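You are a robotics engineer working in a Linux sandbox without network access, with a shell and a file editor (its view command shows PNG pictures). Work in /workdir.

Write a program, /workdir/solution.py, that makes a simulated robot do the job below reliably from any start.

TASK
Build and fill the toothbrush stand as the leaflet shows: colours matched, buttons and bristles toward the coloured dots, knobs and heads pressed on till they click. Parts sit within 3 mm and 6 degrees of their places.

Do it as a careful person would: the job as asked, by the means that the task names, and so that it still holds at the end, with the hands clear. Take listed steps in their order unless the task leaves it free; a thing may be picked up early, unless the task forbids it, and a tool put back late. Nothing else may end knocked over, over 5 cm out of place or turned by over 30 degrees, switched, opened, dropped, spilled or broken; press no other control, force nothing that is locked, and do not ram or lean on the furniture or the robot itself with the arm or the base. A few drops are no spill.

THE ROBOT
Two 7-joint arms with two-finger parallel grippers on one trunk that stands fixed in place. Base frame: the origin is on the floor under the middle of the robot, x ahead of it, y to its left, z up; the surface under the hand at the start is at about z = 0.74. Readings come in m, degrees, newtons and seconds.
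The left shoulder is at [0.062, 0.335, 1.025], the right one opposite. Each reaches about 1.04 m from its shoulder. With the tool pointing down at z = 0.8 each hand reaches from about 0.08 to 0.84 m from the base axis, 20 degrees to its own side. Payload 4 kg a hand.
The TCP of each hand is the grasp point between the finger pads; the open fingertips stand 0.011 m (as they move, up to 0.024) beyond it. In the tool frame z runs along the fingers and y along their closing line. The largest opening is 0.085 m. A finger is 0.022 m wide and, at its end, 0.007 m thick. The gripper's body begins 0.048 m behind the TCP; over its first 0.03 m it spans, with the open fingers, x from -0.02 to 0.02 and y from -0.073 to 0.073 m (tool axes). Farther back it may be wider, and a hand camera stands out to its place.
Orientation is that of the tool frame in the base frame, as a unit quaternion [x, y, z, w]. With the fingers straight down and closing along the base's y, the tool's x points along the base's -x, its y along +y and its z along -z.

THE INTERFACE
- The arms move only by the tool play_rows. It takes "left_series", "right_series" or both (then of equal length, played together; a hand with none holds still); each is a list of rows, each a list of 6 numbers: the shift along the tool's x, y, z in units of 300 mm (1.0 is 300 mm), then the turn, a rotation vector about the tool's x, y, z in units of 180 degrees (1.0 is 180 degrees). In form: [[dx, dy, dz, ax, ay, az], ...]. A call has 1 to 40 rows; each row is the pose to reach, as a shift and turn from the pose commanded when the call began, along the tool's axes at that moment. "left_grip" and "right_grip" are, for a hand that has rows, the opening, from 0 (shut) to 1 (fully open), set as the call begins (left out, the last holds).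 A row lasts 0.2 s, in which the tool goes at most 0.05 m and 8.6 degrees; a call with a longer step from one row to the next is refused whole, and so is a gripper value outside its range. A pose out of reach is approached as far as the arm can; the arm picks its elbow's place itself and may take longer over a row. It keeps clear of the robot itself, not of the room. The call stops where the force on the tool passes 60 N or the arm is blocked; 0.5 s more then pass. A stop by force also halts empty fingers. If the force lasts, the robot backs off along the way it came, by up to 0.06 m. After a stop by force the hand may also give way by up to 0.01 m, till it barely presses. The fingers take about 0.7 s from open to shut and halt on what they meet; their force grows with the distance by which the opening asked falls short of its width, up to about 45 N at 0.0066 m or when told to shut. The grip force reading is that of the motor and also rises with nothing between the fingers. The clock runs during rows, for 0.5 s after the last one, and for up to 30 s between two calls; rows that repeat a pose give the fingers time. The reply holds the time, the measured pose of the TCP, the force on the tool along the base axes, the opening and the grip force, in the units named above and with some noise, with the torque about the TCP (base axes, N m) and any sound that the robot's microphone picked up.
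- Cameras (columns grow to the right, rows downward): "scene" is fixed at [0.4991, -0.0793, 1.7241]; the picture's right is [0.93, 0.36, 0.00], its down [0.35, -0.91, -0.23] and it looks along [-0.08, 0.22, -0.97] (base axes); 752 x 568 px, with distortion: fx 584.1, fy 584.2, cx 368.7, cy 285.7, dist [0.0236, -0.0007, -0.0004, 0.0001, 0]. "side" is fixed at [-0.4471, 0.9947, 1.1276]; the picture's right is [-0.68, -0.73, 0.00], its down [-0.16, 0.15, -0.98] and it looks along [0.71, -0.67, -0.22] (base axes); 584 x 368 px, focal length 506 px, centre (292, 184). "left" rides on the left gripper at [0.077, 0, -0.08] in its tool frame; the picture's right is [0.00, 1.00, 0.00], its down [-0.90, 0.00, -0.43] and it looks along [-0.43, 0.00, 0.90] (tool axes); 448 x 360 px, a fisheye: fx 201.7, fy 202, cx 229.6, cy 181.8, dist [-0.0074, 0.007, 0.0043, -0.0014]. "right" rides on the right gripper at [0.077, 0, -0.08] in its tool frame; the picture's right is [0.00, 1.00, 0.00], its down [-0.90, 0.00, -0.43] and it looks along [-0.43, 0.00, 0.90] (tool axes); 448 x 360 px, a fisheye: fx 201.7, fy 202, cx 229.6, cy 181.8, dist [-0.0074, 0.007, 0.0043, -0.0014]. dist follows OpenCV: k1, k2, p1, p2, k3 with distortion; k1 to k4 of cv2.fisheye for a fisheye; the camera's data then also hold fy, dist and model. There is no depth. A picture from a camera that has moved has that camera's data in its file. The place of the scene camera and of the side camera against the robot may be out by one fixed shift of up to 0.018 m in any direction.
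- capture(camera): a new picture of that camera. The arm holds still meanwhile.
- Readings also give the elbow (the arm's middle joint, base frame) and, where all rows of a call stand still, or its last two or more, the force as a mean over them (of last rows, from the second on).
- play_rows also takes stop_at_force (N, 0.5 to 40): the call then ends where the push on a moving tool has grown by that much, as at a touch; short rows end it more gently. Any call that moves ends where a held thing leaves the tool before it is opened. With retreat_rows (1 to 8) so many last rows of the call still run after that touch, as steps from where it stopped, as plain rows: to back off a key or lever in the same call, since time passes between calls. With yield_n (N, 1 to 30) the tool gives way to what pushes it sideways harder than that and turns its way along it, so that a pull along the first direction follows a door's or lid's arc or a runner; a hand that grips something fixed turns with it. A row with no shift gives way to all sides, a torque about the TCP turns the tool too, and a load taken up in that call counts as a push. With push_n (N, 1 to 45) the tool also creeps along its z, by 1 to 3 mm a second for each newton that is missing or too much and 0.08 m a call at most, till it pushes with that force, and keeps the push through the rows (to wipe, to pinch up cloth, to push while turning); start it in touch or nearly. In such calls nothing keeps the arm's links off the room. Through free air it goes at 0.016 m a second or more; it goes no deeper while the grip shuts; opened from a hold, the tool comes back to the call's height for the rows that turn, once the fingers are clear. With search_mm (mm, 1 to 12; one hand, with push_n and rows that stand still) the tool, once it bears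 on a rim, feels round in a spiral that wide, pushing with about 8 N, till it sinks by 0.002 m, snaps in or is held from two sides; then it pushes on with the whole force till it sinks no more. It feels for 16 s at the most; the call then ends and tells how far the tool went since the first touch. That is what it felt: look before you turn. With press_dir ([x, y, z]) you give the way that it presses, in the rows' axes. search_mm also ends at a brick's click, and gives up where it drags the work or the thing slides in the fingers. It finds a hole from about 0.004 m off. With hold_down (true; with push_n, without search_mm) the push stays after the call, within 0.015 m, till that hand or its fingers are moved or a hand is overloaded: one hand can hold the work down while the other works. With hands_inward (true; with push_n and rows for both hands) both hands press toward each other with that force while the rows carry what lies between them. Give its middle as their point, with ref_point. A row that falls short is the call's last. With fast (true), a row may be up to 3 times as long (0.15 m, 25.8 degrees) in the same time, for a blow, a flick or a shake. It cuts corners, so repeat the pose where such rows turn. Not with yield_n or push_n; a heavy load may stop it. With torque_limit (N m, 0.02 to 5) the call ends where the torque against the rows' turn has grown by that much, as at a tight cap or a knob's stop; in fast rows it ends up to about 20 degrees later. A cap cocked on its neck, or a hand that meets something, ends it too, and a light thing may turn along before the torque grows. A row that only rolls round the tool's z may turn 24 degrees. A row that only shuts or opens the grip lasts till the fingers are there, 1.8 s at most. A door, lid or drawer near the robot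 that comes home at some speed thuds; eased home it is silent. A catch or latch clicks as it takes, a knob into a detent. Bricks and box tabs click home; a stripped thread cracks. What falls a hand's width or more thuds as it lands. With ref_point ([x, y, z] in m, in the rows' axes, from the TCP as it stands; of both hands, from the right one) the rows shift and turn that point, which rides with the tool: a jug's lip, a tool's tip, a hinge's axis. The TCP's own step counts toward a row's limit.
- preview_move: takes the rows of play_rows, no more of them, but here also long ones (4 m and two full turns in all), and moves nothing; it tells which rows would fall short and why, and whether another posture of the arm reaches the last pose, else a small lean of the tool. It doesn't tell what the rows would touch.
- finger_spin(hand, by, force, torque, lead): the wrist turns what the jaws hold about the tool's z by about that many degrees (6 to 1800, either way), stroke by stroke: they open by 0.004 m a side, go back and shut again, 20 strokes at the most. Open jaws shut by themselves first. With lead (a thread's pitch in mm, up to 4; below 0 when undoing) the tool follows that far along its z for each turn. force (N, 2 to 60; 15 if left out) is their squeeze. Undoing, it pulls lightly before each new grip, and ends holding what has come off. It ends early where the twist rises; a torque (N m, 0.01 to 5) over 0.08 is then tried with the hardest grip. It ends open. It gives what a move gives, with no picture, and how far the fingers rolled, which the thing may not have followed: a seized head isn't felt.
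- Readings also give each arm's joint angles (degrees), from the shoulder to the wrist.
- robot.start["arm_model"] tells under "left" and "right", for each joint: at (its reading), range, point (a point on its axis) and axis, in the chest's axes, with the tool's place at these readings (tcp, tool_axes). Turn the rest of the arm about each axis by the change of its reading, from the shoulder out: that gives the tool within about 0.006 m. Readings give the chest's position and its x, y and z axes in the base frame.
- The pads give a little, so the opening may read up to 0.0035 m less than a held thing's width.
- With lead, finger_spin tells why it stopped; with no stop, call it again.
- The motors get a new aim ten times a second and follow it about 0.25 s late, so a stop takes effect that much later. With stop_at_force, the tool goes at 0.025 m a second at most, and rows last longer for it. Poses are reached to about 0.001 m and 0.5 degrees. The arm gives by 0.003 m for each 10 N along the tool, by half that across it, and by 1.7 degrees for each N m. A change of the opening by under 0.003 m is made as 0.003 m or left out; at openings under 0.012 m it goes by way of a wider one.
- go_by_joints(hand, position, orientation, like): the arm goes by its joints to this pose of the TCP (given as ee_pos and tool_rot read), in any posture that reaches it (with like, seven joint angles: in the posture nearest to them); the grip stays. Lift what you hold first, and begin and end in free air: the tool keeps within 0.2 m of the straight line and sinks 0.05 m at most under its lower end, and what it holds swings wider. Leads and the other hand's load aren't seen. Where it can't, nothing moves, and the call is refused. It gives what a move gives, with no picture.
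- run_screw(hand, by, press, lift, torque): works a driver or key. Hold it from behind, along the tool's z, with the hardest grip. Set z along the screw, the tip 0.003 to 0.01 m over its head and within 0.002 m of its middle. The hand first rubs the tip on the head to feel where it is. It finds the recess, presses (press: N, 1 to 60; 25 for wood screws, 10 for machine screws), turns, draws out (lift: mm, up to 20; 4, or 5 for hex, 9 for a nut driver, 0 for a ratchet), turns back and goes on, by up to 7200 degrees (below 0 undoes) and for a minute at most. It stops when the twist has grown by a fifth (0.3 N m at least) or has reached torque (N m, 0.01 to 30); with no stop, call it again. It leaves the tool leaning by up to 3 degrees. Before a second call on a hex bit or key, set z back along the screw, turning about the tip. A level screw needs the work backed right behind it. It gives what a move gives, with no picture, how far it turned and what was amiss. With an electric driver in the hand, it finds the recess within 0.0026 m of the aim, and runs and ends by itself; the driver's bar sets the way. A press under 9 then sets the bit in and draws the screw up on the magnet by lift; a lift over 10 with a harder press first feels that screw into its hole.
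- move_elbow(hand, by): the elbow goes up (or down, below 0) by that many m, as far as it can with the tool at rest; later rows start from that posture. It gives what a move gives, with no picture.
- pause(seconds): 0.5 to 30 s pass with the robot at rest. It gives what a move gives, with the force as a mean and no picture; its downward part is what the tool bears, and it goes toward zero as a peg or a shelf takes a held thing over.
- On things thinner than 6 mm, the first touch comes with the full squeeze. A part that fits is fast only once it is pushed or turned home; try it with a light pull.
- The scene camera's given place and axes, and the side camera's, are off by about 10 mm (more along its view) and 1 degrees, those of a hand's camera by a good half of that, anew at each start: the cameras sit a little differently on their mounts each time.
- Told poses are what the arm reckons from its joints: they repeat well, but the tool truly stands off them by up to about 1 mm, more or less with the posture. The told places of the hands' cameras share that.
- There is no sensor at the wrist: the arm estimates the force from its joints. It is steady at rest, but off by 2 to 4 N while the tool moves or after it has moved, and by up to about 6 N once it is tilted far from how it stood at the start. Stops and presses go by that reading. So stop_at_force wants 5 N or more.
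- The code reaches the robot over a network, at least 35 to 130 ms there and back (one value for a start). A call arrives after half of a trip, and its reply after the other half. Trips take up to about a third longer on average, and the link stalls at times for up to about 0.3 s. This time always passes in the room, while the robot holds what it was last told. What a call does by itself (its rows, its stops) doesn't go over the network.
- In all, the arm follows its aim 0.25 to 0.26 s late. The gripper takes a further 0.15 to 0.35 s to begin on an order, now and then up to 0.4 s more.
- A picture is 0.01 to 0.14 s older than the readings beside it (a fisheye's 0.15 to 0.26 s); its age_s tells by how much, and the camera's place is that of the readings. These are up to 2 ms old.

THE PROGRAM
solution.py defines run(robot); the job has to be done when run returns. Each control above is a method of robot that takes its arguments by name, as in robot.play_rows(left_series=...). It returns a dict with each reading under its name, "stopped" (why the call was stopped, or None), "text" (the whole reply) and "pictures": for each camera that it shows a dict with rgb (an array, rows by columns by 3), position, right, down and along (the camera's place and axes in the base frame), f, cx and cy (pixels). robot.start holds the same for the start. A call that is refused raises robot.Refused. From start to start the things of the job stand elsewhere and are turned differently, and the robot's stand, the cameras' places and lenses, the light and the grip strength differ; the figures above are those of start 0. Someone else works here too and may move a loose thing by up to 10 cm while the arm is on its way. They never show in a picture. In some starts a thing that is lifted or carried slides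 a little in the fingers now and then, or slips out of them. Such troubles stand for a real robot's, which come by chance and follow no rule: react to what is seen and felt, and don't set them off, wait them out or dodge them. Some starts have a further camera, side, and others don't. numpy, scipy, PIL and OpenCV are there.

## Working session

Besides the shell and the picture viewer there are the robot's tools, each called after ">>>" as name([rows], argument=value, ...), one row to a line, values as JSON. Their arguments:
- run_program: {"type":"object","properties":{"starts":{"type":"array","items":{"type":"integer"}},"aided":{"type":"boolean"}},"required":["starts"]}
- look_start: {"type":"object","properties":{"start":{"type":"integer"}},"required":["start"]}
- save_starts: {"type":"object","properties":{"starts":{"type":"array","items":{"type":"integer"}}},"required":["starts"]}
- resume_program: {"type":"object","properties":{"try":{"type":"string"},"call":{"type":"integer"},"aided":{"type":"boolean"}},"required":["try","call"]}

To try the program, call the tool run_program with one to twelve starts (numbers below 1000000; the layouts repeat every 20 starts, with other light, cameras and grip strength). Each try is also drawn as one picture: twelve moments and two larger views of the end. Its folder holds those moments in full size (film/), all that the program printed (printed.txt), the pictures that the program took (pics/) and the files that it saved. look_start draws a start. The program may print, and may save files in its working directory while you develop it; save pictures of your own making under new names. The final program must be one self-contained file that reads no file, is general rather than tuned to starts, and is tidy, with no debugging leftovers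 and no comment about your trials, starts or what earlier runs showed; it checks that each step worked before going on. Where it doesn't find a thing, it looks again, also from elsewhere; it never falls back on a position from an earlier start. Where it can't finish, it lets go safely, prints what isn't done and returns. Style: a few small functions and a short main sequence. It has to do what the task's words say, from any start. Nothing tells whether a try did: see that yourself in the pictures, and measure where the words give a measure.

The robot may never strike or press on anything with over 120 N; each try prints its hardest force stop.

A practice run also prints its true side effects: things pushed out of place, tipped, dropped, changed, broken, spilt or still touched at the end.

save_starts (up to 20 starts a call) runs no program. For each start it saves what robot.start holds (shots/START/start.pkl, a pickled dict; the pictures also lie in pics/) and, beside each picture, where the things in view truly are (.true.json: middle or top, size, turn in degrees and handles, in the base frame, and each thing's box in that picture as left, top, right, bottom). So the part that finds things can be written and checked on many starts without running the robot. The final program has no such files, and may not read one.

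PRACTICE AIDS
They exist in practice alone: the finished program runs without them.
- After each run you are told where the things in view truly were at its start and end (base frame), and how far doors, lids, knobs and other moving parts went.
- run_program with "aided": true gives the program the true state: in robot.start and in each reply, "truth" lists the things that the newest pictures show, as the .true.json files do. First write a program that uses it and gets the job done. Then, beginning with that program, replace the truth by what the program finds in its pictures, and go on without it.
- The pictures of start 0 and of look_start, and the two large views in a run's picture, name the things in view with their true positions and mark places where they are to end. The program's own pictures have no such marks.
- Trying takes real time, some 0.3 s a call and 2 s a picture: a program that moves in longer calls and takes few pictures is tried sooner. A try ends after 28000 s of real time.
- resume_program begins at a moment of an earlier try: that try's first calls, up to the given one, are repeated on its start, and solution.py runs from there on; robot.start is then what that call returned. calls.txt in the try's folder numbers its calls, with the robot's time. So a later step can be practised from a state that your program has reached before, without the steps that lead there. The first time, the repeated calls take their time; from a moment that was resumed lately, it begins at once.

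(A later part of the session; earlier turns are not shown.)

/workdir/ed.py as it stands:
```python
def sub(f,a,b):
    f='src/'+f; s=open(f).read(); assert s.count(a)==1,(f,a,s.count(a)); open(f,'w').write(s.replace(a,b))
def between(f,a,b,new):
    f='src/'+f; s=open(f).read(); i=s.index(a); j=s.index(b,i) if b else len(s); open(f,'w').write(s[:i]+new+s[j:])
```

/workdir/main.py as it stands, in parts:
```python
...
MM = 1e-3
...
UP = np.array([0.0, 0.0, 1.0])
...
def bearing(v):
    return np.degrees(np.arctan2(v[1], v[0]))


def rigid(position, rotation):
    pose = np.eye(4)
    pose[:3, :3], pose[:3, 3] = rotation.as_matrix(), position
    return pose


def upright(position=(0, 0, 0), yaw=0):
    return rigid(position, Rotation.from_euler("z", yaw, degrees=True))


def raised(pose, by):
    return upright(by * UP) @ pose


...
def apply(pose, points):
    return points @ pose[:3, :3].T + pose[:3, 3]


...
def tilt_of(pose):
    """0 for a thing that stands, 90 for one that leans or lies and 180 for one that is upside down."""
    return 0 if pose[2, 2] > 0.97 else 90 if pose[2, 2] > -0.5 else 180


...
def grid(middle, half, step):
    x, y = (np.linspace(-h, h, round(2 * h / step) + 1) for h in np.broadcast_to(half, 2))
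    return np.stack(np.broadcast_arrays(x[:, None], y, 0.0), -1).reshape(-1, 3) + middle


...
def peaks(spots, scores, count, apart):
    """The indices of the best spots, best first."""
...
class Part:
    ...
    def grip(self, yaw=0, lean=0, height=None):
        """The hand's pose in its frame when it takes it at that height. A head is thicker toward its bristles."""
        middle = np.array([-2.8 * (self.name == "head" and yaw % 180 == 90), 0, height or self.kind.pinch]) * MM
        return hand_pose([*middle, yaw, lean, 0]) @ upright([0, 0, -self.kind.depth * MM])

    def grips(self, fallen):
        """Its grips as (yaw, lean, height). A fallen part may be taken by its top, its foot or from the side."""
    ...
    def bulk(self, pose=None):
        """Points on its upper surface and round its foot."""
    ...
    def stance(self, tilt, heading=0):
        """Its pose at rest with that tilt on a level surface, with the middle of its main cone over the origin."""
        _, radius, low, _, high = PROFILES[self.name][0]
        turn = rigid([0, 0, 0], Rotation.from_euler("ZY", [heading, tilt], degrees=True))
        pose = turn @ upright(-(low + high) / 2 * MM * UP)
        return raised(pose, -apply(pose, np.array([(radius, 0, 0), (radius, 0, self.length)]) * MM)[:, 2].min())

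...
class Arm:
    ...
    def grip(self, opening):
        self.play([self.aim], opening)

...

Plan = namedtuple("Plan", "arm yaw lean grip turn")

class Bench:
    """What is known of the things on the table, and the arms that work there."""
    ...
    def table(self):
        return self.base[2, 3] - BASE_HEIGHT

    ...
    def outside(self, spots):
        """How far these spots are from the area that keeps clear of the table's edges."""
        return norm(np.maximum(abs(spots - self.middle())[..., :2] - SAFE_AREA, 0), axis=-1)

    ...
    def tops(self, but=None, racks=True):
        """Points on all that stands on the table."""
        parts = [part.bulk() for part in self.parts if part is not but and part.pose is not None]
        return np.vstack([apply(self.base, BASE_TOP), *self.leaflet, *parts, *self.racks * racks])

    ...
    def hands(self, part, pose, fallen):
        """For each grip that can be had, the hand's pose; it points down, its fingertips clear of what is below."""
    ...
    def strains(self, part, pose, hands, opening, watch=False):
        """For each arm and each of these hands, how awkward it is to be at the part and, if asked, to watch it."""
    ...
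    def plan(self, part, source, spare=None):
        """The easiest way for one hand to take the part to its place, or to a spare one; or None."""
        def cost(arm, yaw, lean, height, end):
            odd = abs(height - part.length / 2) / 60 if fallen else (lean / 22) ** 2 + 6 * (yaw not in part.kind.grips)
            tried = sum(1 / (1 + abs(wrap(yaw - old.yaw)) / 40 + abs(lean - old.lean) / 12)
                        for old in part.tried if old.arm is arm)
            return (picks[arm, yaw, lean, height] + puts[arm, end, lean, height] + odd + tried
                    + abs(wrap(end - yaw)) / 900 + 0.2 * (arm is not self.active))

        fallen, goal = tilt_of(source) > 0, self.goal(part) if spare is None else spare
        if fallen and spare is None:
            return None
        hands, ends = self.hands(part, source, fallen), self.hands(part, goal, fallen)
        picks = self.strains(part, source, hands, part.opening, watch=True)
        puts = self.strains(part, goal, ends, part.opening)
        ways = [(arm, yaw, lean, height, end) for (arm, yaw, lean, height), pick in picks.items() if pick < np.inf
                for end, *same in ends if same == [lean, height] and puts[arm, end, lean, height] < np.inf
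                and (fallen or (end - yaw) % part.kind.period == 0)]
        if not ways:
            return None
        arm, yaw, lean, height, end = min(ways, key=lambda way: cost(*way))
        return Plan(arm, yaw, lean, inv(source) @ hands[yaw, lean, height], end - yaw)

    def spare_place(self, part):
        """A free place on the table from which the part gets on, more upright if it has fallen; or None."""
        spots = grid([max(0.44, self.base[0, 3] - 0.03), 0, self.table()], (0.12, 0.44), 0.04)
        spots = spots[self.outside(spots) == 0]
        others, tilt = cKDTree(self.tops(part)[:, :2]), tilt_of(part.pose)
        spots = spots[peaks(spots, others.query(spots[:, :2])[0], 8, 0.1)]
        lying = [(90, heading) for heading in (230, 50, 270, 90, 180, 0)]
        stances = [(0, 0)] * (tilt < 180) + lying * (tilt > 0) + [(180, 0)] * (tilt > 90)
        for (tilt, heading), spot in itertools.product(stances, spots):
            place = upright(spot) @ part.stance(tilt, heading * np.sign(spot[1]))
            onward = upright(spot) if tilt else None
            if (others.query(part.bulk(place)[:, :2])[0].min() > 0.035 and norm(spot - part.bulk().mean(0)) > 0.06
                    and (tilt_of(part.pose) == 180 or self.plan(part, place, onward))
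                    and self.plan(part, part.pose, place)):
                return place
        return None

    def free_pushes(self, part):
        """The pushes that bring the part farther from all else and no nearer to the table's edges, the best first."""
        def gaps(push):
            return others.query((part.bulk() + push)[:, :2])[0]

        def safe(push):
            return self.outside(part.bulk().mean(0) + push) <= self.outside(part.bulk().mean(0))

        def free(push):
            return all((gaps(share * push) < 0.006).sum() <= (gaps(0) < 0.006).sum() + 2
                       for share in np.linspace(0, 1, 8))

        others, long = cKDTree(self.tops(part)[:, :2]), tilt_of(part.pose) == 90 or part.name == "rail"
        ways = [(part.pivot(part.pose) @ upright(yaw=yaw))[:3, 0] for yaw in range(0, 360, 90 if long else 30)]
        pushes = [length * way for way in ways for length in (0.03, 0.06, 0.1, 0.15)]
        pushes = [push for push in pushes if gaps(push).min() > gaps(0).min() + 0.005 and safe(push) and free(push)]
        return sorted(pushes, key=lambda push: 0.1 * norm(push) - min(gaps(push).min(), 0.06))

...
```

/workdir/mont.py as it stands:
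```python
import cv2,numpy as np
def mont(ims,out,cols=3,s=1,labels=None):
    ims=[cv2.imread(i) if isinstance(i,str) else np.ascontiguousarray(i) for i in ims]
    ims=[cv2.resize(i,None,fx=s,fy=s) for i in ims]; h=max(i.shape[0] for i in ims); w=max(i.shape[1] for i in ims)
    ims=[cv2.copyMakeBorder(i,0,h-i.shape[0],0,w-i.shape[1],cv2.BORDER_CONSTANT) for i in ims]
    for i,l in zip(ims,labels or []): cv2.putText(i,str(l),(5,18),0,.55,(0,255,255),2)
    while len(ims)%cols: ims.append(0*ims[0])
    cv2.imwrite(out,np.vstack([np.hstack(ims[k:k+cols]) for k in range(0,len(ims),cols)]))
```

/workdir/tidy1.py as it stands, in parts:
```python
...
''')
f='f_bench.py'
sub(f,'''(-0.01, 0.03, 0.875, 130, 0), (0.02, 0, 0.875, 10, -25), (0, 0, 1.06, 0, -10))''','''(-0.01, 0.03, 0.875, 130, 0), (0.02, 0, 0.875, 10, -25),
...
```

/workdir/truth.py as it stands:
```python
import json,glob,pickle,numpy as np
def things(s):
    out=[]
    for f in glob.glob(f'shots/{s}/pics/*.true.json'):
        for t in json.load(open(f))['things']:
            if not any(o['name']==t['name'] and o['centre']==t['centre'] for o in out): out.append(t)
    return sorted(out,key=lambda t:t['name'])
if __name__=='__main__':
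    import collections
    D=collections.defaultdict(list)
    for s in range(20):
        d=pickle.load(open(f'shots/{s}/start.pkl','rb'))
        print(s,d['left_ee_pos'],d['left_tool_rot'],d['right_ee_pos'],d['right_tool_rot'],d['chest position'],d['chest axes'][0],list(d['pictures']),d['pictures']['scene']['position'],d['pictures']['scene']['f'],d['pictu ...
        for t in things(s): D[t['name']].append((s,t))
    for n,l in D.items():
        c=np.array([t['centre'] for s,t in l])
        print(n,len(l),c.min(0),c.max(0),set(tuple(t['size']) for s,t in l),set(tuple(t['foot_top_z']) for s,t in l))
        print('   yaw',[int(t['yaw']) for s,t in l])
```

```bash
cd /workdir && cat t93.py | head -30; cat > t95.py <<'E'
import off,sys,pickle,numpy as np
from main import *
import main as M
np.set_printoptions(suppress=True,precision=1,linewidth=200)
def load(run):
    D=pickle.load(open(f'runs/{run}/dev.pkl','rb')); return D
def bench_of(s):
    class R: pass
    r=R(); r.start=pickle.load(open('shots/0/start.pkl','rb'))
    b=Bench(r); b.base,b.leaflet,b.racks=s['base'],s['leaflet'],s['racks']
    for p,(pose,site,placed) in zip(b.parts,s['parts']): p.pose,p.site,p.placed=pose,site,placed
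    for a,x in zip(b.arms,s['border']): a.border=x
    return b,b.parts[s['k']]
if __name__=='__main__':
  D=load(sys.argv[1])
  for s in D['snap']:
    if s['kind']!='way' or s['n']<int(sys.argv[2]): continue
    b,p=bench_of(s); pose=p.pose
    print(s['n'],p,pose[:3,3]*1e3,'tilt %.1f'%np.degrees(np.arccos(pose[2,2])))
    half=p.opening/MM/2+4
    lowest = np.array([(101, 0, -78), *itertools.product((-11, 0, 11), (-half, half), [23])]) * MM
    for g in p.grips(True):
        hand=pose@p.grip(*g)
        if abs(g[1])<60 and hand[2,2]<-.6 and abs(hand[2,1])<.3 and g[0]%180==0:
            pts=apply(hand,lowest); lift=max(0,*(b.table()+.002-pts[:,2])); tips=pts[1:,2].reshape(3,2).min(0).mean()+lift
            print('   ',g,'zz %.2f lift %.1f tips %.1f axis %.1f'%(hand[2,2],lift*1e3,(tips-b.table())*1e3,(apply(pose,g[2]*MM*UP)[2]-b.table())*1e3),[round(float(v),1) for v in b.strains(p,pose,{g:raised(hand,lift)},p.opening,True).values()])
E
ls shots | head -3; python t95.py 052_start159 1000 | head -50; python t95.py 047_start143 700
```

```text
from t20 import *
def snapbench(run,k):
    u=Run(run); s=[x for x in u.d['snap'] if x['kind']=='way'][k]
    r=R(); r.start=pickle.load(open('shots/0/start.pkl','rb')); b=Bench(r); b.base=s['base']; b.leaflet=s['leaflet']; b.racks=s['racks']
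    for p,(pose,site,placed) in zip(b.parts,s['parts']): p.pose,p.site,p.placed=pose,site,placed
    for a,x in zip(b.arms,s['border']): a.border=x; a.aim=a.home
    return b,b.parts[s['k']]
if __name__=='__main__':
  for k in (0,1,3,8,9):
    b,p=snapbench('046_start137',k); out=[]
    for o in (18,12,10,8,6,4):
        p.opening=(p.kind.width+o)*MM; pl=b.plan(p,p.pose); out.append((o,pl and (pl.arm.side,pl.yaw,pl.lean)))
    w=b.way_out(p)
    print(k,p,(inv(b.base)@p.pose)[:2,3]*1e3,out,w and (w[0].side,w[1][:3,3]*1e3,w[2]*1e3))
0
1
10
1035 tube [ 443.  -365.8  756.3] tilt 97.4
    (0, -45, 105) zz -0.61 lift 26.7 tips 2.2 axis 2.5 [inf, inf]
    (-180, 45, 105) zz -0.61 lift 36.2 tips 11.7 axis 2.5 [inf, inf]
    (0, -50, 105) zz -0.68 lift 28.1 tips 2.2 axis 2.5 [inf, inf]
    (-180, 50, 105) zz -0.68 lift 28.1 tips 2.2 axis 2.5 [inf, inf]
1104 tube [ 562.2 -363.4  756.4] tilt 97.0
    (0, -45, 105) zz -0.62 lift 25.9 tips 2.2 axis 3.4 [inf, inf]
    (-180, 45, 105) zz -0.62 lift 34.5 tips 10.7 axis 3.4 [inf, inf]
    (0, -50, 105) zz -0.68 lift 27.3 tips 2.2 axis 3.4 [inf, inf]
    (-180, 50, 105) zz -0.68 lift 27.3 tips 2.2 axis 3.4 [inf, inf]
1161 tube [ 444.5 -366.5  756.4] tilt 97.0
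    (0, -45, 105) zz -0.62 lift 25.7 tips 2.0 axis 3.4 [inf, inf]
    (-180, 45, 105) zz -0.62 lift 34.4 tips 10.7 axis 3.4 [inf, inf]
    (0, -50, 105) zz -0.68 lift 27.1 tips 2.0 axis 3.4 [inf, inf]
    (-180, 50, 105) zz -0.68 lift 27.1 tips 2.0 axis 3.4 [inf, inf]
1246 tube [ 561.7 -369.9  755.9] tilt 97.2
    (0, -45, 105) zz -0.61 lift 26.6 tips 2.0 axis 2.5 [inf, inf]
    (-180, 45, 105) zz -0.61 lift 35.7 tips 11.2 axis 2.5 [inf, inf]
    (0, -50, 105) zz -0.68 lift 27.9 tips 2.0 axis 2.5 [inf, inf]
    (-180, 50, 105) zz -0.68 lift 27.9 tips 2.0 axis 2.5 [inf, inf]
1305 tube [ 449.6 -362.4  756.3] tilt 97.2
    (0, -45, 105) zz -0.61 lift 26.5 tips 2.3 axis 2.9 [inf, inf]
    (-180, 45, 105) zz -0.61 lift 35.2 tips 11.1 axis 2.9 [inf, inf]
    (0, -50, 105) zz -0.68 lift 27.8 tips 2.3 axis 2.9 [inf, inf]
    (-180, 50, 105) zz -0.68 lift 27.8 tips 2.3 axis 2.9 [inf, inf]
1358 tube [ 561.9 -369.9  756.1] tilt 97.3
    (0, -45, 105) zz -0.61 lift 26.6 tips 2.0 axis 2.5 [inf, inf]
    (-180, 45, 105) zz -0.61 lift 36.1 tips 11.5 axis 2.5 [inf, inf]
    (0, -50, 105) zz -0.68 lift 28.0 tips 2.0 axis 2.5 [inf, inf]
    (-180, 50, 105) zz -0.68 lift 28.0 tips 2.0 axis 2.5 [inf, inf]
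1415 tube [ 448.7 -363.1  756.3] tilt 96.9
    (0, -45, 105) zz -0.62 lift 26.0 tips 2.3 axis 3.5 [inf, inf]
    (-180, 45, 105) zz -0.62 lift 34.1 tips 10.4 axis 3.5 [inf, inf]
    (0, -50, 105) zz -0.68 lift 27.3 tips 2.3 axis 3.5 [inf, inf]
    (-180, 50, 105) zz -0.68 lift 27.3 tips 2.3 axis 3.5 [inf, inf]
1466 tube [ 421.4 -329.9  756.2] tilt 96.6
    (0, -45, 105) zz -0.62 lift 25.5 tips 2.2 axis 3.9 [inf, inf]
    (-180, 45, 105) zz -0.62 lift 33.1 tips 9.8 axis 3.9 [inf, inf]
    (0, -50, 105) zz -0.69 lift 26.9 tips 2.2 axis 3.9 [inf, inf]
    (-180, 50, 105) zz -0.69 lift 26.9 tips 2.2 axis 3.9 [inf, inf]
1544 tube [ 441.7 -369.6  755.9] tilt 96.9
    (0, -45, 105) zz -0.62 lift 26.2 tips 2.1 axis 3.1 [inf, inf]
    (-180, 45, 105) zz -0.62 lift 34.5 tips 10.5 axis 3.1 [inf, inf]
    (0, -50, 105) zz -0.68 lift 27.6 tips 2.1 axis 3.1 [inf, inf]
    (-180, 50, 105) zz -0.68 lift 27.6 tips 2.1 axis 3.1 [inf, inf]
1597 tube [ 565.  -367.3  756. ] tilt 97.3
    (0, -45, 105) zz -0.61 lift 27.0 tips 2.3 axis 2.4 [inf, inf]
    (-180, 45, 105) zz -0.61 lift 36.1 tips 11.5 axis 2.4 [inf, inf]
    (0, -50, 105) zz -0.68 lift 28.3 tips 2.3 axis 2.4 [inf, inf]
    (-180, 50, 105) zz -0.68 lift 28.3 tips 2.3 axis 2.4 [inf, inf]
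713 tube [ 577.9 -298.6  756.8] tilt 94.7
    (0, -45, 105) zz -0.65 lift 21.9 tips 2.4 axis 8.2 [inf, inf]
    (-180, 45, 105) zz -0.65 lift 24.8 tips 5.2 axis 8.2 [inf, inf]
    (0, -50, 105) zz -0.71 lift 23.2 tips 2.4 axis 8.2 [inf, inf]
    (-180, 50, 105) zz -0.71 lift 23.2 tips 2.4 axis 8.2 [inf, inf]
775 tube [ 316.8 -310.1  757. ] tilt 96.7
    (0, -45, 105) zz -0.62 lift 24.5 tips 2.0 axis 4.7 [inf, inf]
    (-180, 45, 105) zz -0.62 lift 32.6 tips 10.1 axis 4.7 [inf, inf]
    (0, -50, 105) zz -0.69 lift 25.8 tips 2.0 axis 4.7 [inf, 13.8]
    (-180, 50, 105) zz -0.69 lift 25.8 tips 2.0 axis 4.7 [inf, 2.6]
```

```bash
cd /workdir && grep -n "def tilt_of" -A12 main.py && cat > t96.py <<'E'
from t95 import *
import time
D=load(sys.argv[1]); s=[s for s in D['snap'] if s['kind']=='way' and s['n']>=int(sys.argv[2])][0]
b,p=bench_of(s)
spots = grid([max(0.44, b.base[0, 3] - 0.03), 0, b.table()], (0.12, 0.44), 0.04)
spots = spots[b.outside(spots) == 0]
others= cKDTree(b.tops(p)[:, :2])
spots = spots[peaks(spots, others.query(spots[:, :2])[0], 8, 0.1)]
def pick(place,spot):
    pl=b.plan(p,place,upright(spot))
    if not pl: return '   -      '
    h=place@pl.grip; st=b.strains(p,place,{(0,):h},p.opening,True)[pl.arm,0]
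    return '%s%4d %4.1f'%(pl.arm.side[0],pl.yaw,st)
def job(spot):
    out='%s '%(spot[:2]*1e3).round()
    for heading in (230,50,270,90,180,0):
        h=heading*np.sign(spot[1]); place=upright(spot)@p.stance(90,h)
        real=raised(place@rigid([0,0,0],Rotation.from_euler('y',7,degrees=True)),.0027)
        out+='|%s /%s'%(pick(place,spot),pick(real,spot))
    return out
from multiprocessing import Pool
t=time.time()
for o in Pool(2).imap(job,spots): print(o)
print(time.time()-t)
E
python t96.py 052_start159 1000
```

```text
89:def tilt_of(pose):
90-    """0 for a thing that stands, 90 for one that leans or lies and 180 for one that is upside down."""
91-    return 0 if pose[2, 2] > 0.97 else 90 if pose[2, 2] > -0.5 else 180
92-
93-
94-def lies(pose):
95-    return abs(pose[2, 2]) < 0.5
96-
97-
98-def chunks(rows):
99-    return np.array_split(rows, len(rows) // 8000 + 1)
100-
101-
[ 320. -360.] |   -       /   -      |   -       /   -      |r   0  3.0 /r-180  1.3|   -       /   -      |   -       /   -      |r-180  1.8 /r-180  2.0
[ 440. -360.] |r  15  3.7 /   -      |   -       /   -      |r   0  1.2 /r   0  6.6|   -       /   -      |   -       /   -      |   -       /   -      
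[320. 440.] |   -       /   -      |l-180  2.2 /l-180  2.9|l  15 15.4 /   -      |l-180  1.8 /l-180  2.1|   -       /   -      |l-180  4.8 /l   0 16.3
[ 560. -360.] |r  15  3.6 /   -      |   -       /   -      |r   0  1.2 /r-180  2.1|   -       /   -      |   -       /   -      |   -       /   -      
[ 320. -240.] |   -       /   -      |r -15  6.0 /   -      |r-180  2.1 /r-180  2.4|   -       /   -      |   -       /   -      |r-180  2.8 /r-180  4.4
[560. 240.] |   -       /   -      |   -       /   -      |l   0  6.0 /   -      |l  15  9.6 /   -      |   -       /   -      |   -       /   -      
[560. 120.] |   -       /   -      |   -       /   -      |r   0  3.8 /r   0  5.2|l   0  1.6 /l   0  2.1|   -       /   -      |   -       /   -      
[ 320. -120.] |r  15  4.9 /   -      |r-180  3.1 /r-180  3.2|r-180  4.3 /r-180  4.4|r -15  3.5 /r-180  4.3|   -       /   -      |   -       /   -      
20.401884078979492
```

```bash
cd /workdir && python - <<'E'
from ed import *
between('f_bench.py','    def spare_place(','    def free_pushes(','''    def spare_place(self, part):
        """A free place on the table from which the part gets on, more upright if it has fallen; or None."""
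        def onward(spot, place):
            if others.query(part.bulk(place)[:, :2])[0].min() < 0.035 or norm(spot - part.bulk().mean(0)) < 0.06:
                return np.inf
            if fallen == 180:
                return 0
            plan = self.plan(part, place, upright(spot) if tilt_of(place) else None)
            return np.inf if plan is None else plan.cost * (tilt_of(place) > 0)

        spots = grid([max(0.44, self.base[0, 3] - 0.03), 0, self.table()], (0.12, 0.44), 0.04)
        spots = spots[self.outside(spots) == 0]
        others, fallen = cKDTree(self.tops(part)[:, :2]), tilt_of(part.pose)
        spots = spots[peaks(spots, others.query(spots[:, :2])[0], 8, 0.1)]
        for tilt in {0: [0], 90: [0, 90], 180: [90, 180]}[fallen]:
            places = [(spot, upright(spot) @ part.stance(tilt, heading * np.sign(spot[1])))
                      for heading in ((230, 50, 270, 90, 180, 0) if tilt == 90 else [0]) for spot in spots]
            for cost, place in sorted(((onward(*way), way[1]) for way in places), key=lambda choice: choice[0]):
                if cost < np.inf and self.plan(part, part.pose, place):
                    return place
        return None

''')
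sub('f_bench.py','"arm yaw lean grip turn")','"arm yaw lean grip turn cost")')
sub('f_bench.py','''        arm, yaw, lean, height, end = min(ways, key=lambda way: cost(*way))
        return Plan(arm, yaw, lean, inv(source) @ hands[yaw, lean, height], end - yaw)''','''        arm, yaw, lean, height, end = best = min(ways, key=lambda way: cost(*way))
        return Plan(arm, yaw, lean, inv(source) @ hands[yaw, lean, height], end - yaw, cost(*best))''')
E
python build.py; awk 'length>120' main.py
cat > t97.py <<'E'
from t95 import *
import time
D=load(sys.argv[1])
def job(s):
    b,p=bench_of(s); t=time.process_time(); place=b.spare_place(p)
    if place is None: return s['n'],str(p),None
    o=(s['n'],str(p),tilt_of(p.pose),'->',(place[:3,3]*1e3).round(),tilt_of(place),round(bearing(place[:3,2])),'cpu %.0f'%(time.process_time()-t))
    if p.name=='tube' and tilt_of(place):
        p.pose=raised(place@rigid([0,0,0],Rotation.from_euler('y',7,degrees=True)),.0027); q=b.spare_place(p)
        o+=('then',q is not None and ((q[:3,3]*1e3).round(),tilt_of(q)))
    return o
from multiprocessing import Pool
S=[s for s in D['snap'] if s['kind']=='way'][:int(sys.argv[2])]
for o in Pool(2).imap(job,S): print(*o)
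E
python t97.py 052_start159 9; python t97.py 047_start143 9
grep "TROUBLE\|search\|view\|=====" runs/052_start94/log.txt | awk '$1>590 && $1<700' | sed 's/  */ /g' | tr '\n' ';'
```

```text
800 tube 90 -> [ 560. -370.  754.] 90 90 cpu 16 then (array([ 320., -360.,  740.]), 0)
816 tube 90 -> [ 560. -370.  754.] 90 90 cpu 16 then (array([ 320., -360.,  740.]), 0)
831 tube 90 -> [ 560. -370.  754.] 90 90 cpu 15 then (array([ 320., -360.,  740.]), 0)
848 tube 90 -> [ 560. -370.  754.] 90 90 cpu 15 then (array([ 320., -360.,  740.]), 0)
924 tube 90 -> [ 560. -370.  754.] 90 90 cpu 15 then (array([ 320., -360.,  740.]), 0)
969 tube 90 -> [ 560. -370.  754.] 90 90 cpu 15 then (array([ 320., -360.,  740.]), 0)
1035 tube 90 -> [ 560. -370.  754.] 90 90 cpu 13 then (array([ 320., -360.,  740.]), 0)
1104 tube 90 -> [ 440. -370.  754.] 90 90 cpu 13 then (array([ 320., -360.,  740.]), 0)
1161 tube 90 -> [ 560. -370.  754.] 90 90 cpu 13 then (array([ 320., -360.,  740.]), 0)
597 tube 90 -> [ 320. -450.  754.] 90 90 cpu 13 then (array([ 440., -440.,  740.]), 0)
635 tube 90 -> [ 320. -450.  754.] 90 90 cpu 13 then (array([ 440., -440.,  740.]), 0)
674 tube 90 -> [ 320. -450.  754.] 90 90 cpu 13 then (array([ 440., -440.,  740.]), 0)
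713 tube 90 -> [ 320. -450.  754.] 90 90 cpu 13 then (array([ 440., -440.,  740.]), 0)
775 tube 90 -> [ 320. -440.  740.] 0 0 cpu 1
 592 889 view 93 left; 598 898 view 94 left; 601 906 TROUBLE in put it slipped out of the fingers; 606 914 view 95 left; 610 920 view 96 left; 614 926 view 97 left; 614 926 search beaker None; 619 932 view 98 left; 623 938 view 99 left; 627 944 view 100 left; 627 944 search beaker None; 635 955 view 101 left; 638 958 view 102 left; 641 961 view 103 left; 644 964 view 104 left; 644 964 search beaker None; 651 978 view 105 right; 654 981 view 106 right; 657 984 view 107 right; 660 987 view 108 right; 660 987 search beaker None; 665 995 view 109 right; 668 998 view 110 right; 671 1002 view 111 right; 674 1006 view 112 right; 674 1006 search beaker None; 681 1018 view 113 left; 684 1022 view 114 left; 687 1025 view 115 left; 690 1028 view 116 left; 690 1028 search beaker None; 690 1028 TROUBLE in approach it is not found; 693 1035 ===== timer [ 286.2 -318.9 740.5][-0. 0. -0.];
```

```bash
cd /workdir && cat t20.py | head -40; cat > t98.py <<'E'
import sys,pickle,cv2,numpy as np
D=pickle.load(open(f'runs/{sys.argv[1]}/dev.pkl','rb')); ims=[]
for k in map(int,sys.argv[2:]):
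    im=np.ascontiguousarray(D['views'][k][1]['rgb'][...,::-1]); cv2.putText(im,str(k),(5,20),0,.7,(0,255,255),2); ims.append(im)
while len(ims)%3: ims.append(0*ims[0])
cv2.imwrite('v/a.png',np.vstack([np.hstack(ims[k:k+3]) for k in range(0,len(ims),3)]))
E
python t98.py 052_start94 95 96 97 98 99 100 102 103 104
```

```text
from off import *
import sys
C=pickle.load(open('calib.pkl','rb'))
class R: pass
def bench_for(name):
    s=int(name.split('start')[1]); r=R(); r.start=pickle.load(open(f'shots/{s%20}/start.pkl','rb')); b=Bench(r)
    if name.startswith('014'):
        S=load(name); V=[mk(S[i],C[s,S[i][0]][0],C[s,S[i][0]][2]) for i in (2,3,4,11,12,13)]; B={k:C[s,k][1] for k in ('left','right')}
    else:
        u=Run(name); V=[u.v(i) for i in (8,9,10,11,20,21,22,23)]; B=u.d['bases']
    for a in b.arms: a.park=lambda:None
    def fb(arm): b.stations=dict(zip(['purple','red','green','blue'],STATIONS)); b.base=B[arm.side]
    b.measure_base=fb; b.tour=lambda arm,l:V[:len(V)//2] if arm.sign>0 else V[len(V)//2:]
    b.V=V
    return s,b
if __name__=='__main__':
  for name in sys.argv[2:]:
    s,b=bench_for(name)
    t=time.time(); b.survey(); print(name,'%.1fs'%(time.time()-t),'leaflet',b.leaflet[0][17]*1e3 if b.leaflet else None)
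    T=things(s%20); out=[]
    for p in b.parts:
        nm={'tube':'toothpaste'}.get(p.name,p.name); tr=[x for x in T if x['name'].endswith(nm) and (p.colour is None or x['name'].startswith(p.colour))]
        if p.pose is None: out.append(f'{p} MISSING'); continue
        o=f'{str(p)[:1]}{p.name[:3]}'
        if tr:
            x=min(tr,key=lambda x:norm(x['centre'][:2]-p.pose[:2,3])); o+=' %.0f'%(norm(x['centre'][:2]-p.pose[:2,3])*1e3)
            if p.kind.period>15: o+='/%.0f'%wrap(yaw_of(p.pose)-x['yaw']-90,p.kind.period)
        else: o+=' y%.0f'%wrap(yaw_of(p.pose))
        out.append(o)
    print('  ',', '.join(out)); out=[]; t=time.time()
    if sys.argv[1]!='p': continue
    for p in b.parts:
        if p.pose is None: continue
        try:
            pl=b.plan(p); b.active=pl.arm; a=pl.arm.aim_for(p.pose@pl.grip); p.pose=b.goal(p)@pl.turn; e=pl.arm.aim_for(p.pose@pl.grip)
            out.append('%s%s %.1f%s%.0f>%.0f/%.0f'%(str(p)[0],p.name[:3],pl.cost,pl.arm.side[0],a[3],e[3],a[4]))
        except Trouble: out.append(f'{p} NOPLAN'); p.pose=b.goal(p)
    print('  ','%.0fs'%(time.time()-t),', '.join(out))
```

View /workdir/v/a.png

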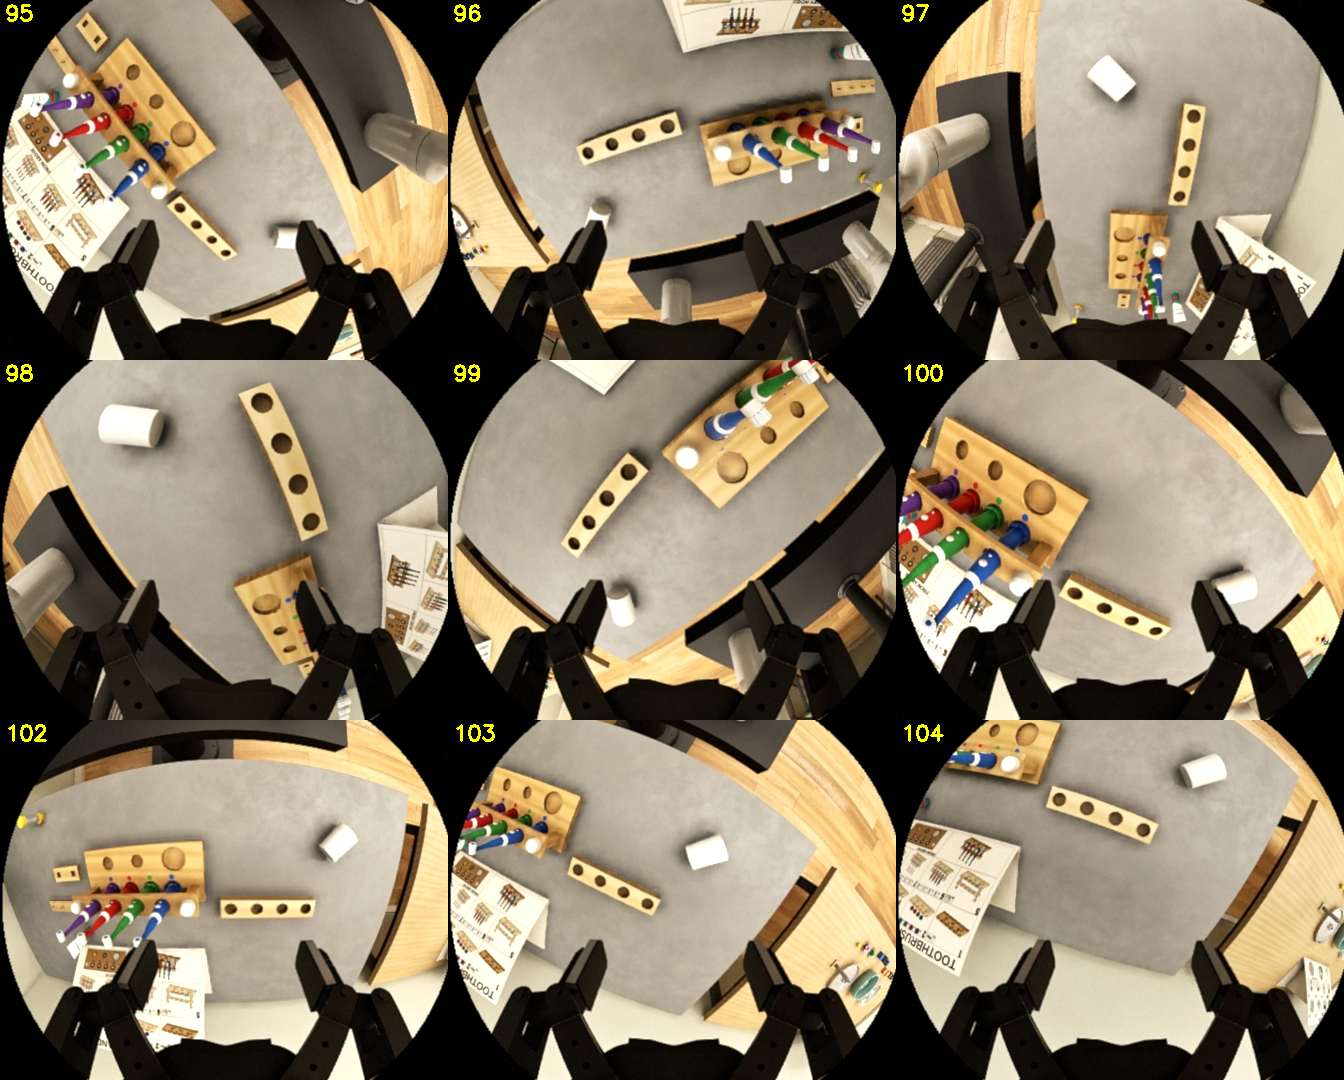

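```bash
cd /workdir && cat src/b_view.py
```

```text
# ------------------------------------------------------------------ pictures

class View:
    """A hand camera's picture, with the pose of the camera and of the fingers."""

    def __init__(self, picture, mount, gains, hand, opening):
        self.rgb = picture["rgb"].astype(np.float32) * gains.astype(np.float32)
        axes = np.array([picture[k] for k in ("right", "down", "along")]).T
        self.told = rigid(picture["position"], Rotation.from_matrix(axes))
        self.focal = np.array([picture["f"], picture["fy"]], np.float32)
        self.centre = np.array([picture["cx"], picture["cy"]], np.float32)
        self.dist = np.array([*picture["dist"][::-1], 1], np.float32)
        self.glare = np.clip((cv2.blur(picture["rgb"][..., 0].astype(np.float32), (3, 3)) - 215) / 35, 0, 1)
        self.hand, self.maps = hand, {}
        self.remount(mount)
        rows, columns = np.indices(self.rgb.shape[:2])
        self.free = (rows > 3) & (np.hypot(columns - picture["cx"], rows - picture["cy"]) < 1.04 * picture["f"])
        boxes = [itertools.product((x0, x1), side * np.linspace(y0, y1, 4), np.linspace(z0, z1, 4))
                 for side in (-1, 1) for x0, x1, y0, y1, z0, z1 in hand_boxes(opening)[:4]]
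        self.free = self.free_of([apply(hand, np.array(list(box)) * MM) for box in boxes])

    def remount(self, mount):
        """Correct the camera's told pose by a shift and a turn in its own axes."""
        pose = nudged(self.told, mount, self.told)
        self.eye, self.axes = spot_of(pose), pose[:3, :3]

    def project(self, points):
        q = (points - self.eye.astype(points.dtype)) @ self.axes.astype(points.dtype)
        off = np.hypot(q[..., 0], q[..., 1]) + 1e-9
        angle = np.arctan2(off, q[..., 2])
        return q[..., :2] * (angle * np.polyval(self.dist, angle * angle) / off)[..., None] * self.focal + self.centre

    def free_of(self, bodies):
        """The mask of the usable pixels that none of the bodies covers; each is given by points on it."""
        free = self.free.astype(np.uint8)
        for points in bodies:
            cv2.fillConvexPoly(free, cv2.convexHull(self.project(points).round().astype(np.int32)), 0)
        return free

    def shows(self, pixels, bodies=()):
        free = self.free_of(bodies) if bodies else self.free
        return sample(free, pixels.reshape(len(pixels), -1, 2), cv2.INTER_NEAREST).reshape(pixels.shape[:-1])

    def map(self, name):
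        """How strongly each pixel has a colour, or is on an edge. For white, pale and pink only differences count."""
        if name not in self.maps:
            smooth = cv2.GaussianBlur(self.rgb, (0, 0), 0.6) + 4
            hue, saturation, _ = cv2.split(cv2.cvtColor(smooth, cv2.COLOR_RGB2HSV))
            if name == "white":
                self.maps[name] = 2.2 * np.log(np.maximum(smooth.min(2), 45)) - 3 * np.maximum(saturation, 0.12)
            elif name == "pale":
                self.maps[name] = np.maximum(self.map("white"), np.percentile(self.map("white")[self.free > 0], 60))
            elif name == "pink":
                self.maps[name] = 5 * np.log(np.minimum(smooth[..., 0], 1.1 * smooth[..., 2]) / smooth[..., 1])
            elif name == "edge":
                slope = norm(np.gradient(np.log(smooth[..., 1] + 30)), axis=0)
                self.maps[name] = 1.5 * cv2.GaussianBlur(np.tanh(14 * slope), (0, 0), 0.7)
            else:
                middle, width, least = HUES[name]
                if name == "wood":  # glare makes it pale and yellow
                    middle, width, least = middle + 11 * self.glare, width + 14 * self.glare, least - 0.06 * self.glare
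                self.maps[name] = (np.clip(3 * (1 - abs(wrap(hue - middle)) / width), 0, 1)
                                   * np.clip(2 * saturation / least - 1, 0, 1))
        return self.maps[name]


def sample(image, pixels, how=cv2.INTER_LINEAR):
    return cv2.remap(image, pixels.astype(np.float32), None, how, borderMode=cv2.BORDER_REPLICATE)


def white_balance(picture):
    """Channel gains that make the table grey."""
    pixels = picture["rgb"][20:200, 100:350].reshape(-1, 3).astype(float)
    grey = np.median(pixels[(np.ptp(pixels, axis=1) < 0.25 * pixels.max(1)) & (pixels.max(1) > 40)], axis=0)
    return grey.mean() / grey


def hand_boxes(opening):
    """The bulk of one half of the hand as boxes (x0, x1, y0, y1, z0, z1), in mm in the tool's frame."""
    gap = opening / MM / 2
    tip = np.interp(gap, [10, 19, 27.5, 35, 42.5], [24, 23, 20.5, 16.5, 11])
    wide = min(gap + 38, 74)
    return np.array([[-11, 11, gap, gap + 9, -13, tip], [-11, 11, gap, gap + 20, -13, -2],
                     [-14, 14, gap, wide, -50, -12], [-20, 20, 0, wide, -83, -48],
                     [0, 101, 0, 25, -115, -78], [-56, 79, 0, 46, -330, -83]])


# Rough search. A probe is a colour, a point that has it and a point nearby that has not, in mm.

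def contrast(view, probes, poses, round_=False):
    """How well the probes fit at each pose, and what share of them the picture shows.

    Those of a round thing are first turned until their x axis points away from the camera.
    """
    spots, axes = poses[:, :3, 3].astype(np.float32), poses[:, :3, :3].transpose(0, 2, 1).astype(np.float32)
    if round_:
        axes[:, 1] = unit(np.cross(axes[:, 2], spots - view.eye))
        axes[:, 0] = np.cross(axes[:, 1], axes[:, 2])
    score, seen = 0, 0
    for colour in sorted({probe[0] for probe in probes}):
        pairs = np.array([probe[1:] for probe in probes if probe[0] == colour], np.float32) * MM
        inner, outer = (view.project(spots[:, None] + pairs[:, k] @ axes) for k in (0, 1))
        shown = view.shows(inner) & view.shows(outer)
        step = sample(view.map(colour), inner) - sample(view.map(colour), outer)
        score, seen = score + (np.clip(step, -0.5, 1) * shown).sum(1), seen + shown.sum(1)
    return score / len(probes), seen / len(probes)


def rate(views, probes, spots, stance=STANDING, round_=True):
    """The probes' mean fit over the pictures that show them, for a thing that has this stance at each spot."""
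    if not len(spots):
        return np.zeros(0)
    poses = stance + np.pad(spots[..., None], ((0, 0), (0, 1), (3, 0)))
    score, seen = np.hstack([np.sum([contrast(view, probes, chunk, round_) for view in views], 0)
                             for chunk in chunks(poses)])
    return score / (np.maximum(seen, 0.8) + 0.1 * (len(views) - 1))


def peaks(spots, scores, count, apart):
    """The indices of the best spots, best first."""
    scores, found = scores.copy(), []
    for _ in range(count):
        found.append(scores.argmax())
        scores[norm(spots - spots[found[-1]], axis=1) < apart] = -1
    return found


def best_poses(views, probes, spots, stances=(STANDING,), round_=True):
    """Up to four poses at which the probes fit well, the best first."""
    if not len(spots):
        return []
    scores = np.array([rate(views, probes, spots, stance, round_) for stance in stances])
    return [upright(spots[k]) @ stances[scores[:, k].argmax()] for k in peaks(spots, scores.max(0), 4, 0.007)
            if scores[:, k].max() > max(0.27, 0.7 * scores.max())]


def disc_probes(colour, inner, outer, height, count=8):
    return [(colour, (inner * np.cos(a), inner * np.sin(a), height), (outer * np.cos(a), outer * np.sin(a), height))
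            for a in np.arange(count) * 2 * np.pi / count]


def rod_probes(colour, inner, outer, *heights):
    return [(colour, (0, side * inner, h), (0, side * outer, h)) for h in heights for side in (-1, 1)]


def end_probes(colour, inner, outer, height):
    """Probes across the far rim of a top or, with radii below zero, the near rim of a foot."""
    return [(colour, (x * inner, y * inner, height), (x * outer, y * outer, height))
            for x, y in ((0.8, -0.6), (1, 0), (0.8, 0.6))]


# Fine fit. An outline is an array of rows (point, tangent), in mm.

def ring(radius, height, middle=(0, 0), facing=0, span=360, count=24):
    a = np.radians(facing + span * ((np.arange(count) + 0.5) / count - 0.5))
    c, s = np.cos(a), np.sin(a)
    return np.column_stack([middle[0] + radius * c, middle[1] + radius * s, height + 0 * a, -s, c, 0 * a])


def arc(eye, radius, height, count=8):
    """The half of a ring toward the eye or, with a radius below zero, away from it."""
    return ring(radius, height, facing=bearing(eye), span=140, count=count)


def badge(x, height, radius, facing=0, span=360, count=10):
    """A ring that stands upright across the x axis."""
    return ring(radius, x, (0, height), facing, span, count)[:, [2, 0, 1, 5, 3, 4]]


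def line(start, end, count=8):
    start, end = np.array(start, float), np.array(end, float)
    share = np.linspace(0.12, 0.88, count)[:, None]
    return np.hstack([start + share * (end - start), np.tile(unit(end - start), (count, 1))])


def rectangle(half_x, half_y, height, count=6):
    corners = [(x * half_x, y * half_y, height) for x, y in ((1, 1), (-1, 1), (-1, -1), (1, -1))]
    return np.vstack([line(corners[k - 1], corners[k], count) for k in range(4)])


def flanks(eye, *profile):
    """The two sides of a round shaft with this profile of (radius, height) pairs, as seen from eye."""
    rows = []
    for low, high in zip(profile, profile[1:]):
        spread = np.degrees(np.arccos(min(1, low[0] / np.hypot(*eye[:2]))))
        for side in (upright(yaw=bearing(eye) + a) for a in (-spread, spread)):
            rows.append(line(*(apply(side, np.array([r, 0, h])) for r, h in (low, high)), 4))
    return np.vstack(rows)


def posed(outline, pose):
    return apply(pose, outline[:, :3] * MM), outline[:, 3:] @ pose[:3, :3].T


def find_edges(view, points, tangents, reach):
    """For each point the nearest strong edge across the tangent: its pixel, normal, weight and visibility."""
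    pixels = view.project(points)
    normals = unit(view.project(points + 1e-4 * tangents) - pixels) @ [[0, 1], [-1, 0]]
    steps = np.arange(-reach - 1, reach + 1.01, 0.25)
    profile = sample(view.rgb, pixels[:, None] + steps[:, None] * normals[:, None], cv2.INTER_CUBIC)
    slope = norm(profile[:, 6:] - profile[:, :-6], axis=2) / (profile.mean((1, 2))[:, None] + 40)
    before, here, after = slope[:, :-2], slope[:, 1:-1], slope[:, 2:]
    steps = steps[4:-4]
    merit = here * (here >= before) * (here >= after) * np.exp(-0.5 * (steps / reach) ** 2)
    best = np.arange(len(points)), merit.argmax(1)
    shift = steps[best[1]] + 0.125 * (before[best] - after[best]) / (before[best] - 2 * here[best] + after[best] - 1e-9)
    weights = np.clip(merit[best] / 0.15 - 0.3, 0, 1)
    return pixels + np.clip(shift, -reach, reach)[:, None] * normals, normals, weights, view.shows(pixels)


def fit_edges(views, model, guess, spread, reaches=(3, 2, 1.5)):
    """Move a model onto the pictures' edges. model(view, x) gives points and tangents.

    spread tells how far each parameter may be from its guess. Returns the parameters and the
    share of the visible outline that then lies on an edge.
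    """
    guess, spread = np.array(guess, float), np.array(spread, float)
    x = guess

    def misses(x):
        return np.concatenate([((v.project(model(v, x)[0]) - pixels) * normals).sum(1)
                               for v, (pixels, normals, _, _) in zip(views, found)])

    def residuals(x, scale):
        robust = scale * np.arctan(misses(x) * weights * shown / scale)
        return np.r_[robust, 0.4 * (x - guess) / spread]

    for reach in reaches:
        found = [find_edges(v, *model(v, x), reach) for v in views]
        weights, shown = (np.concatenate([f[k] for f in found]) for k in (2, 3))
        x = least_squares(residuals, x, x_scale=spread, max_nfev=8, args=(0.35 * reach,)).x
    return x, ((abs(misses(x)) < 0.9) * weights * shown).sum() / max(shown.sum(), 0.4 * len(shown))


def fit_pose(views, outline, guess, spread, pivot=None, reaches=(3, 2, 1.5)):
    """Fit the pose of outline(eye); spread is in mm and degrees, in the axes of the pivot."""
    pivot = guess if pivot is None else pivot
    lines = {view: outline(apply(inv(guess), view.eye) / MM) for view in views}
    x, support = fit_edges(views, lambda view, x: posed(lines[view], nudged(guess, x, pivot)), np.zeros(6),
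                           np.multiply(spread, [MM, MM, MM, 1, 1, 1]), reaches)
    return nudged(guess, x, pivot), support


def agreement(view, outline, poses):
    """How well an outline lies on a picture's edges at each of these poses."""
    points, tangents = (rows @ poses[:, :3, :3].transpose(0, 2, 1) for rows in (outline[:, :3] * MM, outline[:, 3:]))
    pixels = view.project(points + poses[:, None, :3, 3])
    normals = unit(view.project(points + poses[:, None, :3, 3] + 1e-4 * tangents) - pixels) @ [[0, 1], [-1, 0]]
    inner, outer = (sample(view.rgb, pixels + side * normals) for side in (-0.8, 0.8))
    return (np.tanh(6 * norm(inner - outer, axis=2) / ((inner + outer).mean(2) + 80)) * view.shows(pixels)).mean(1)
```

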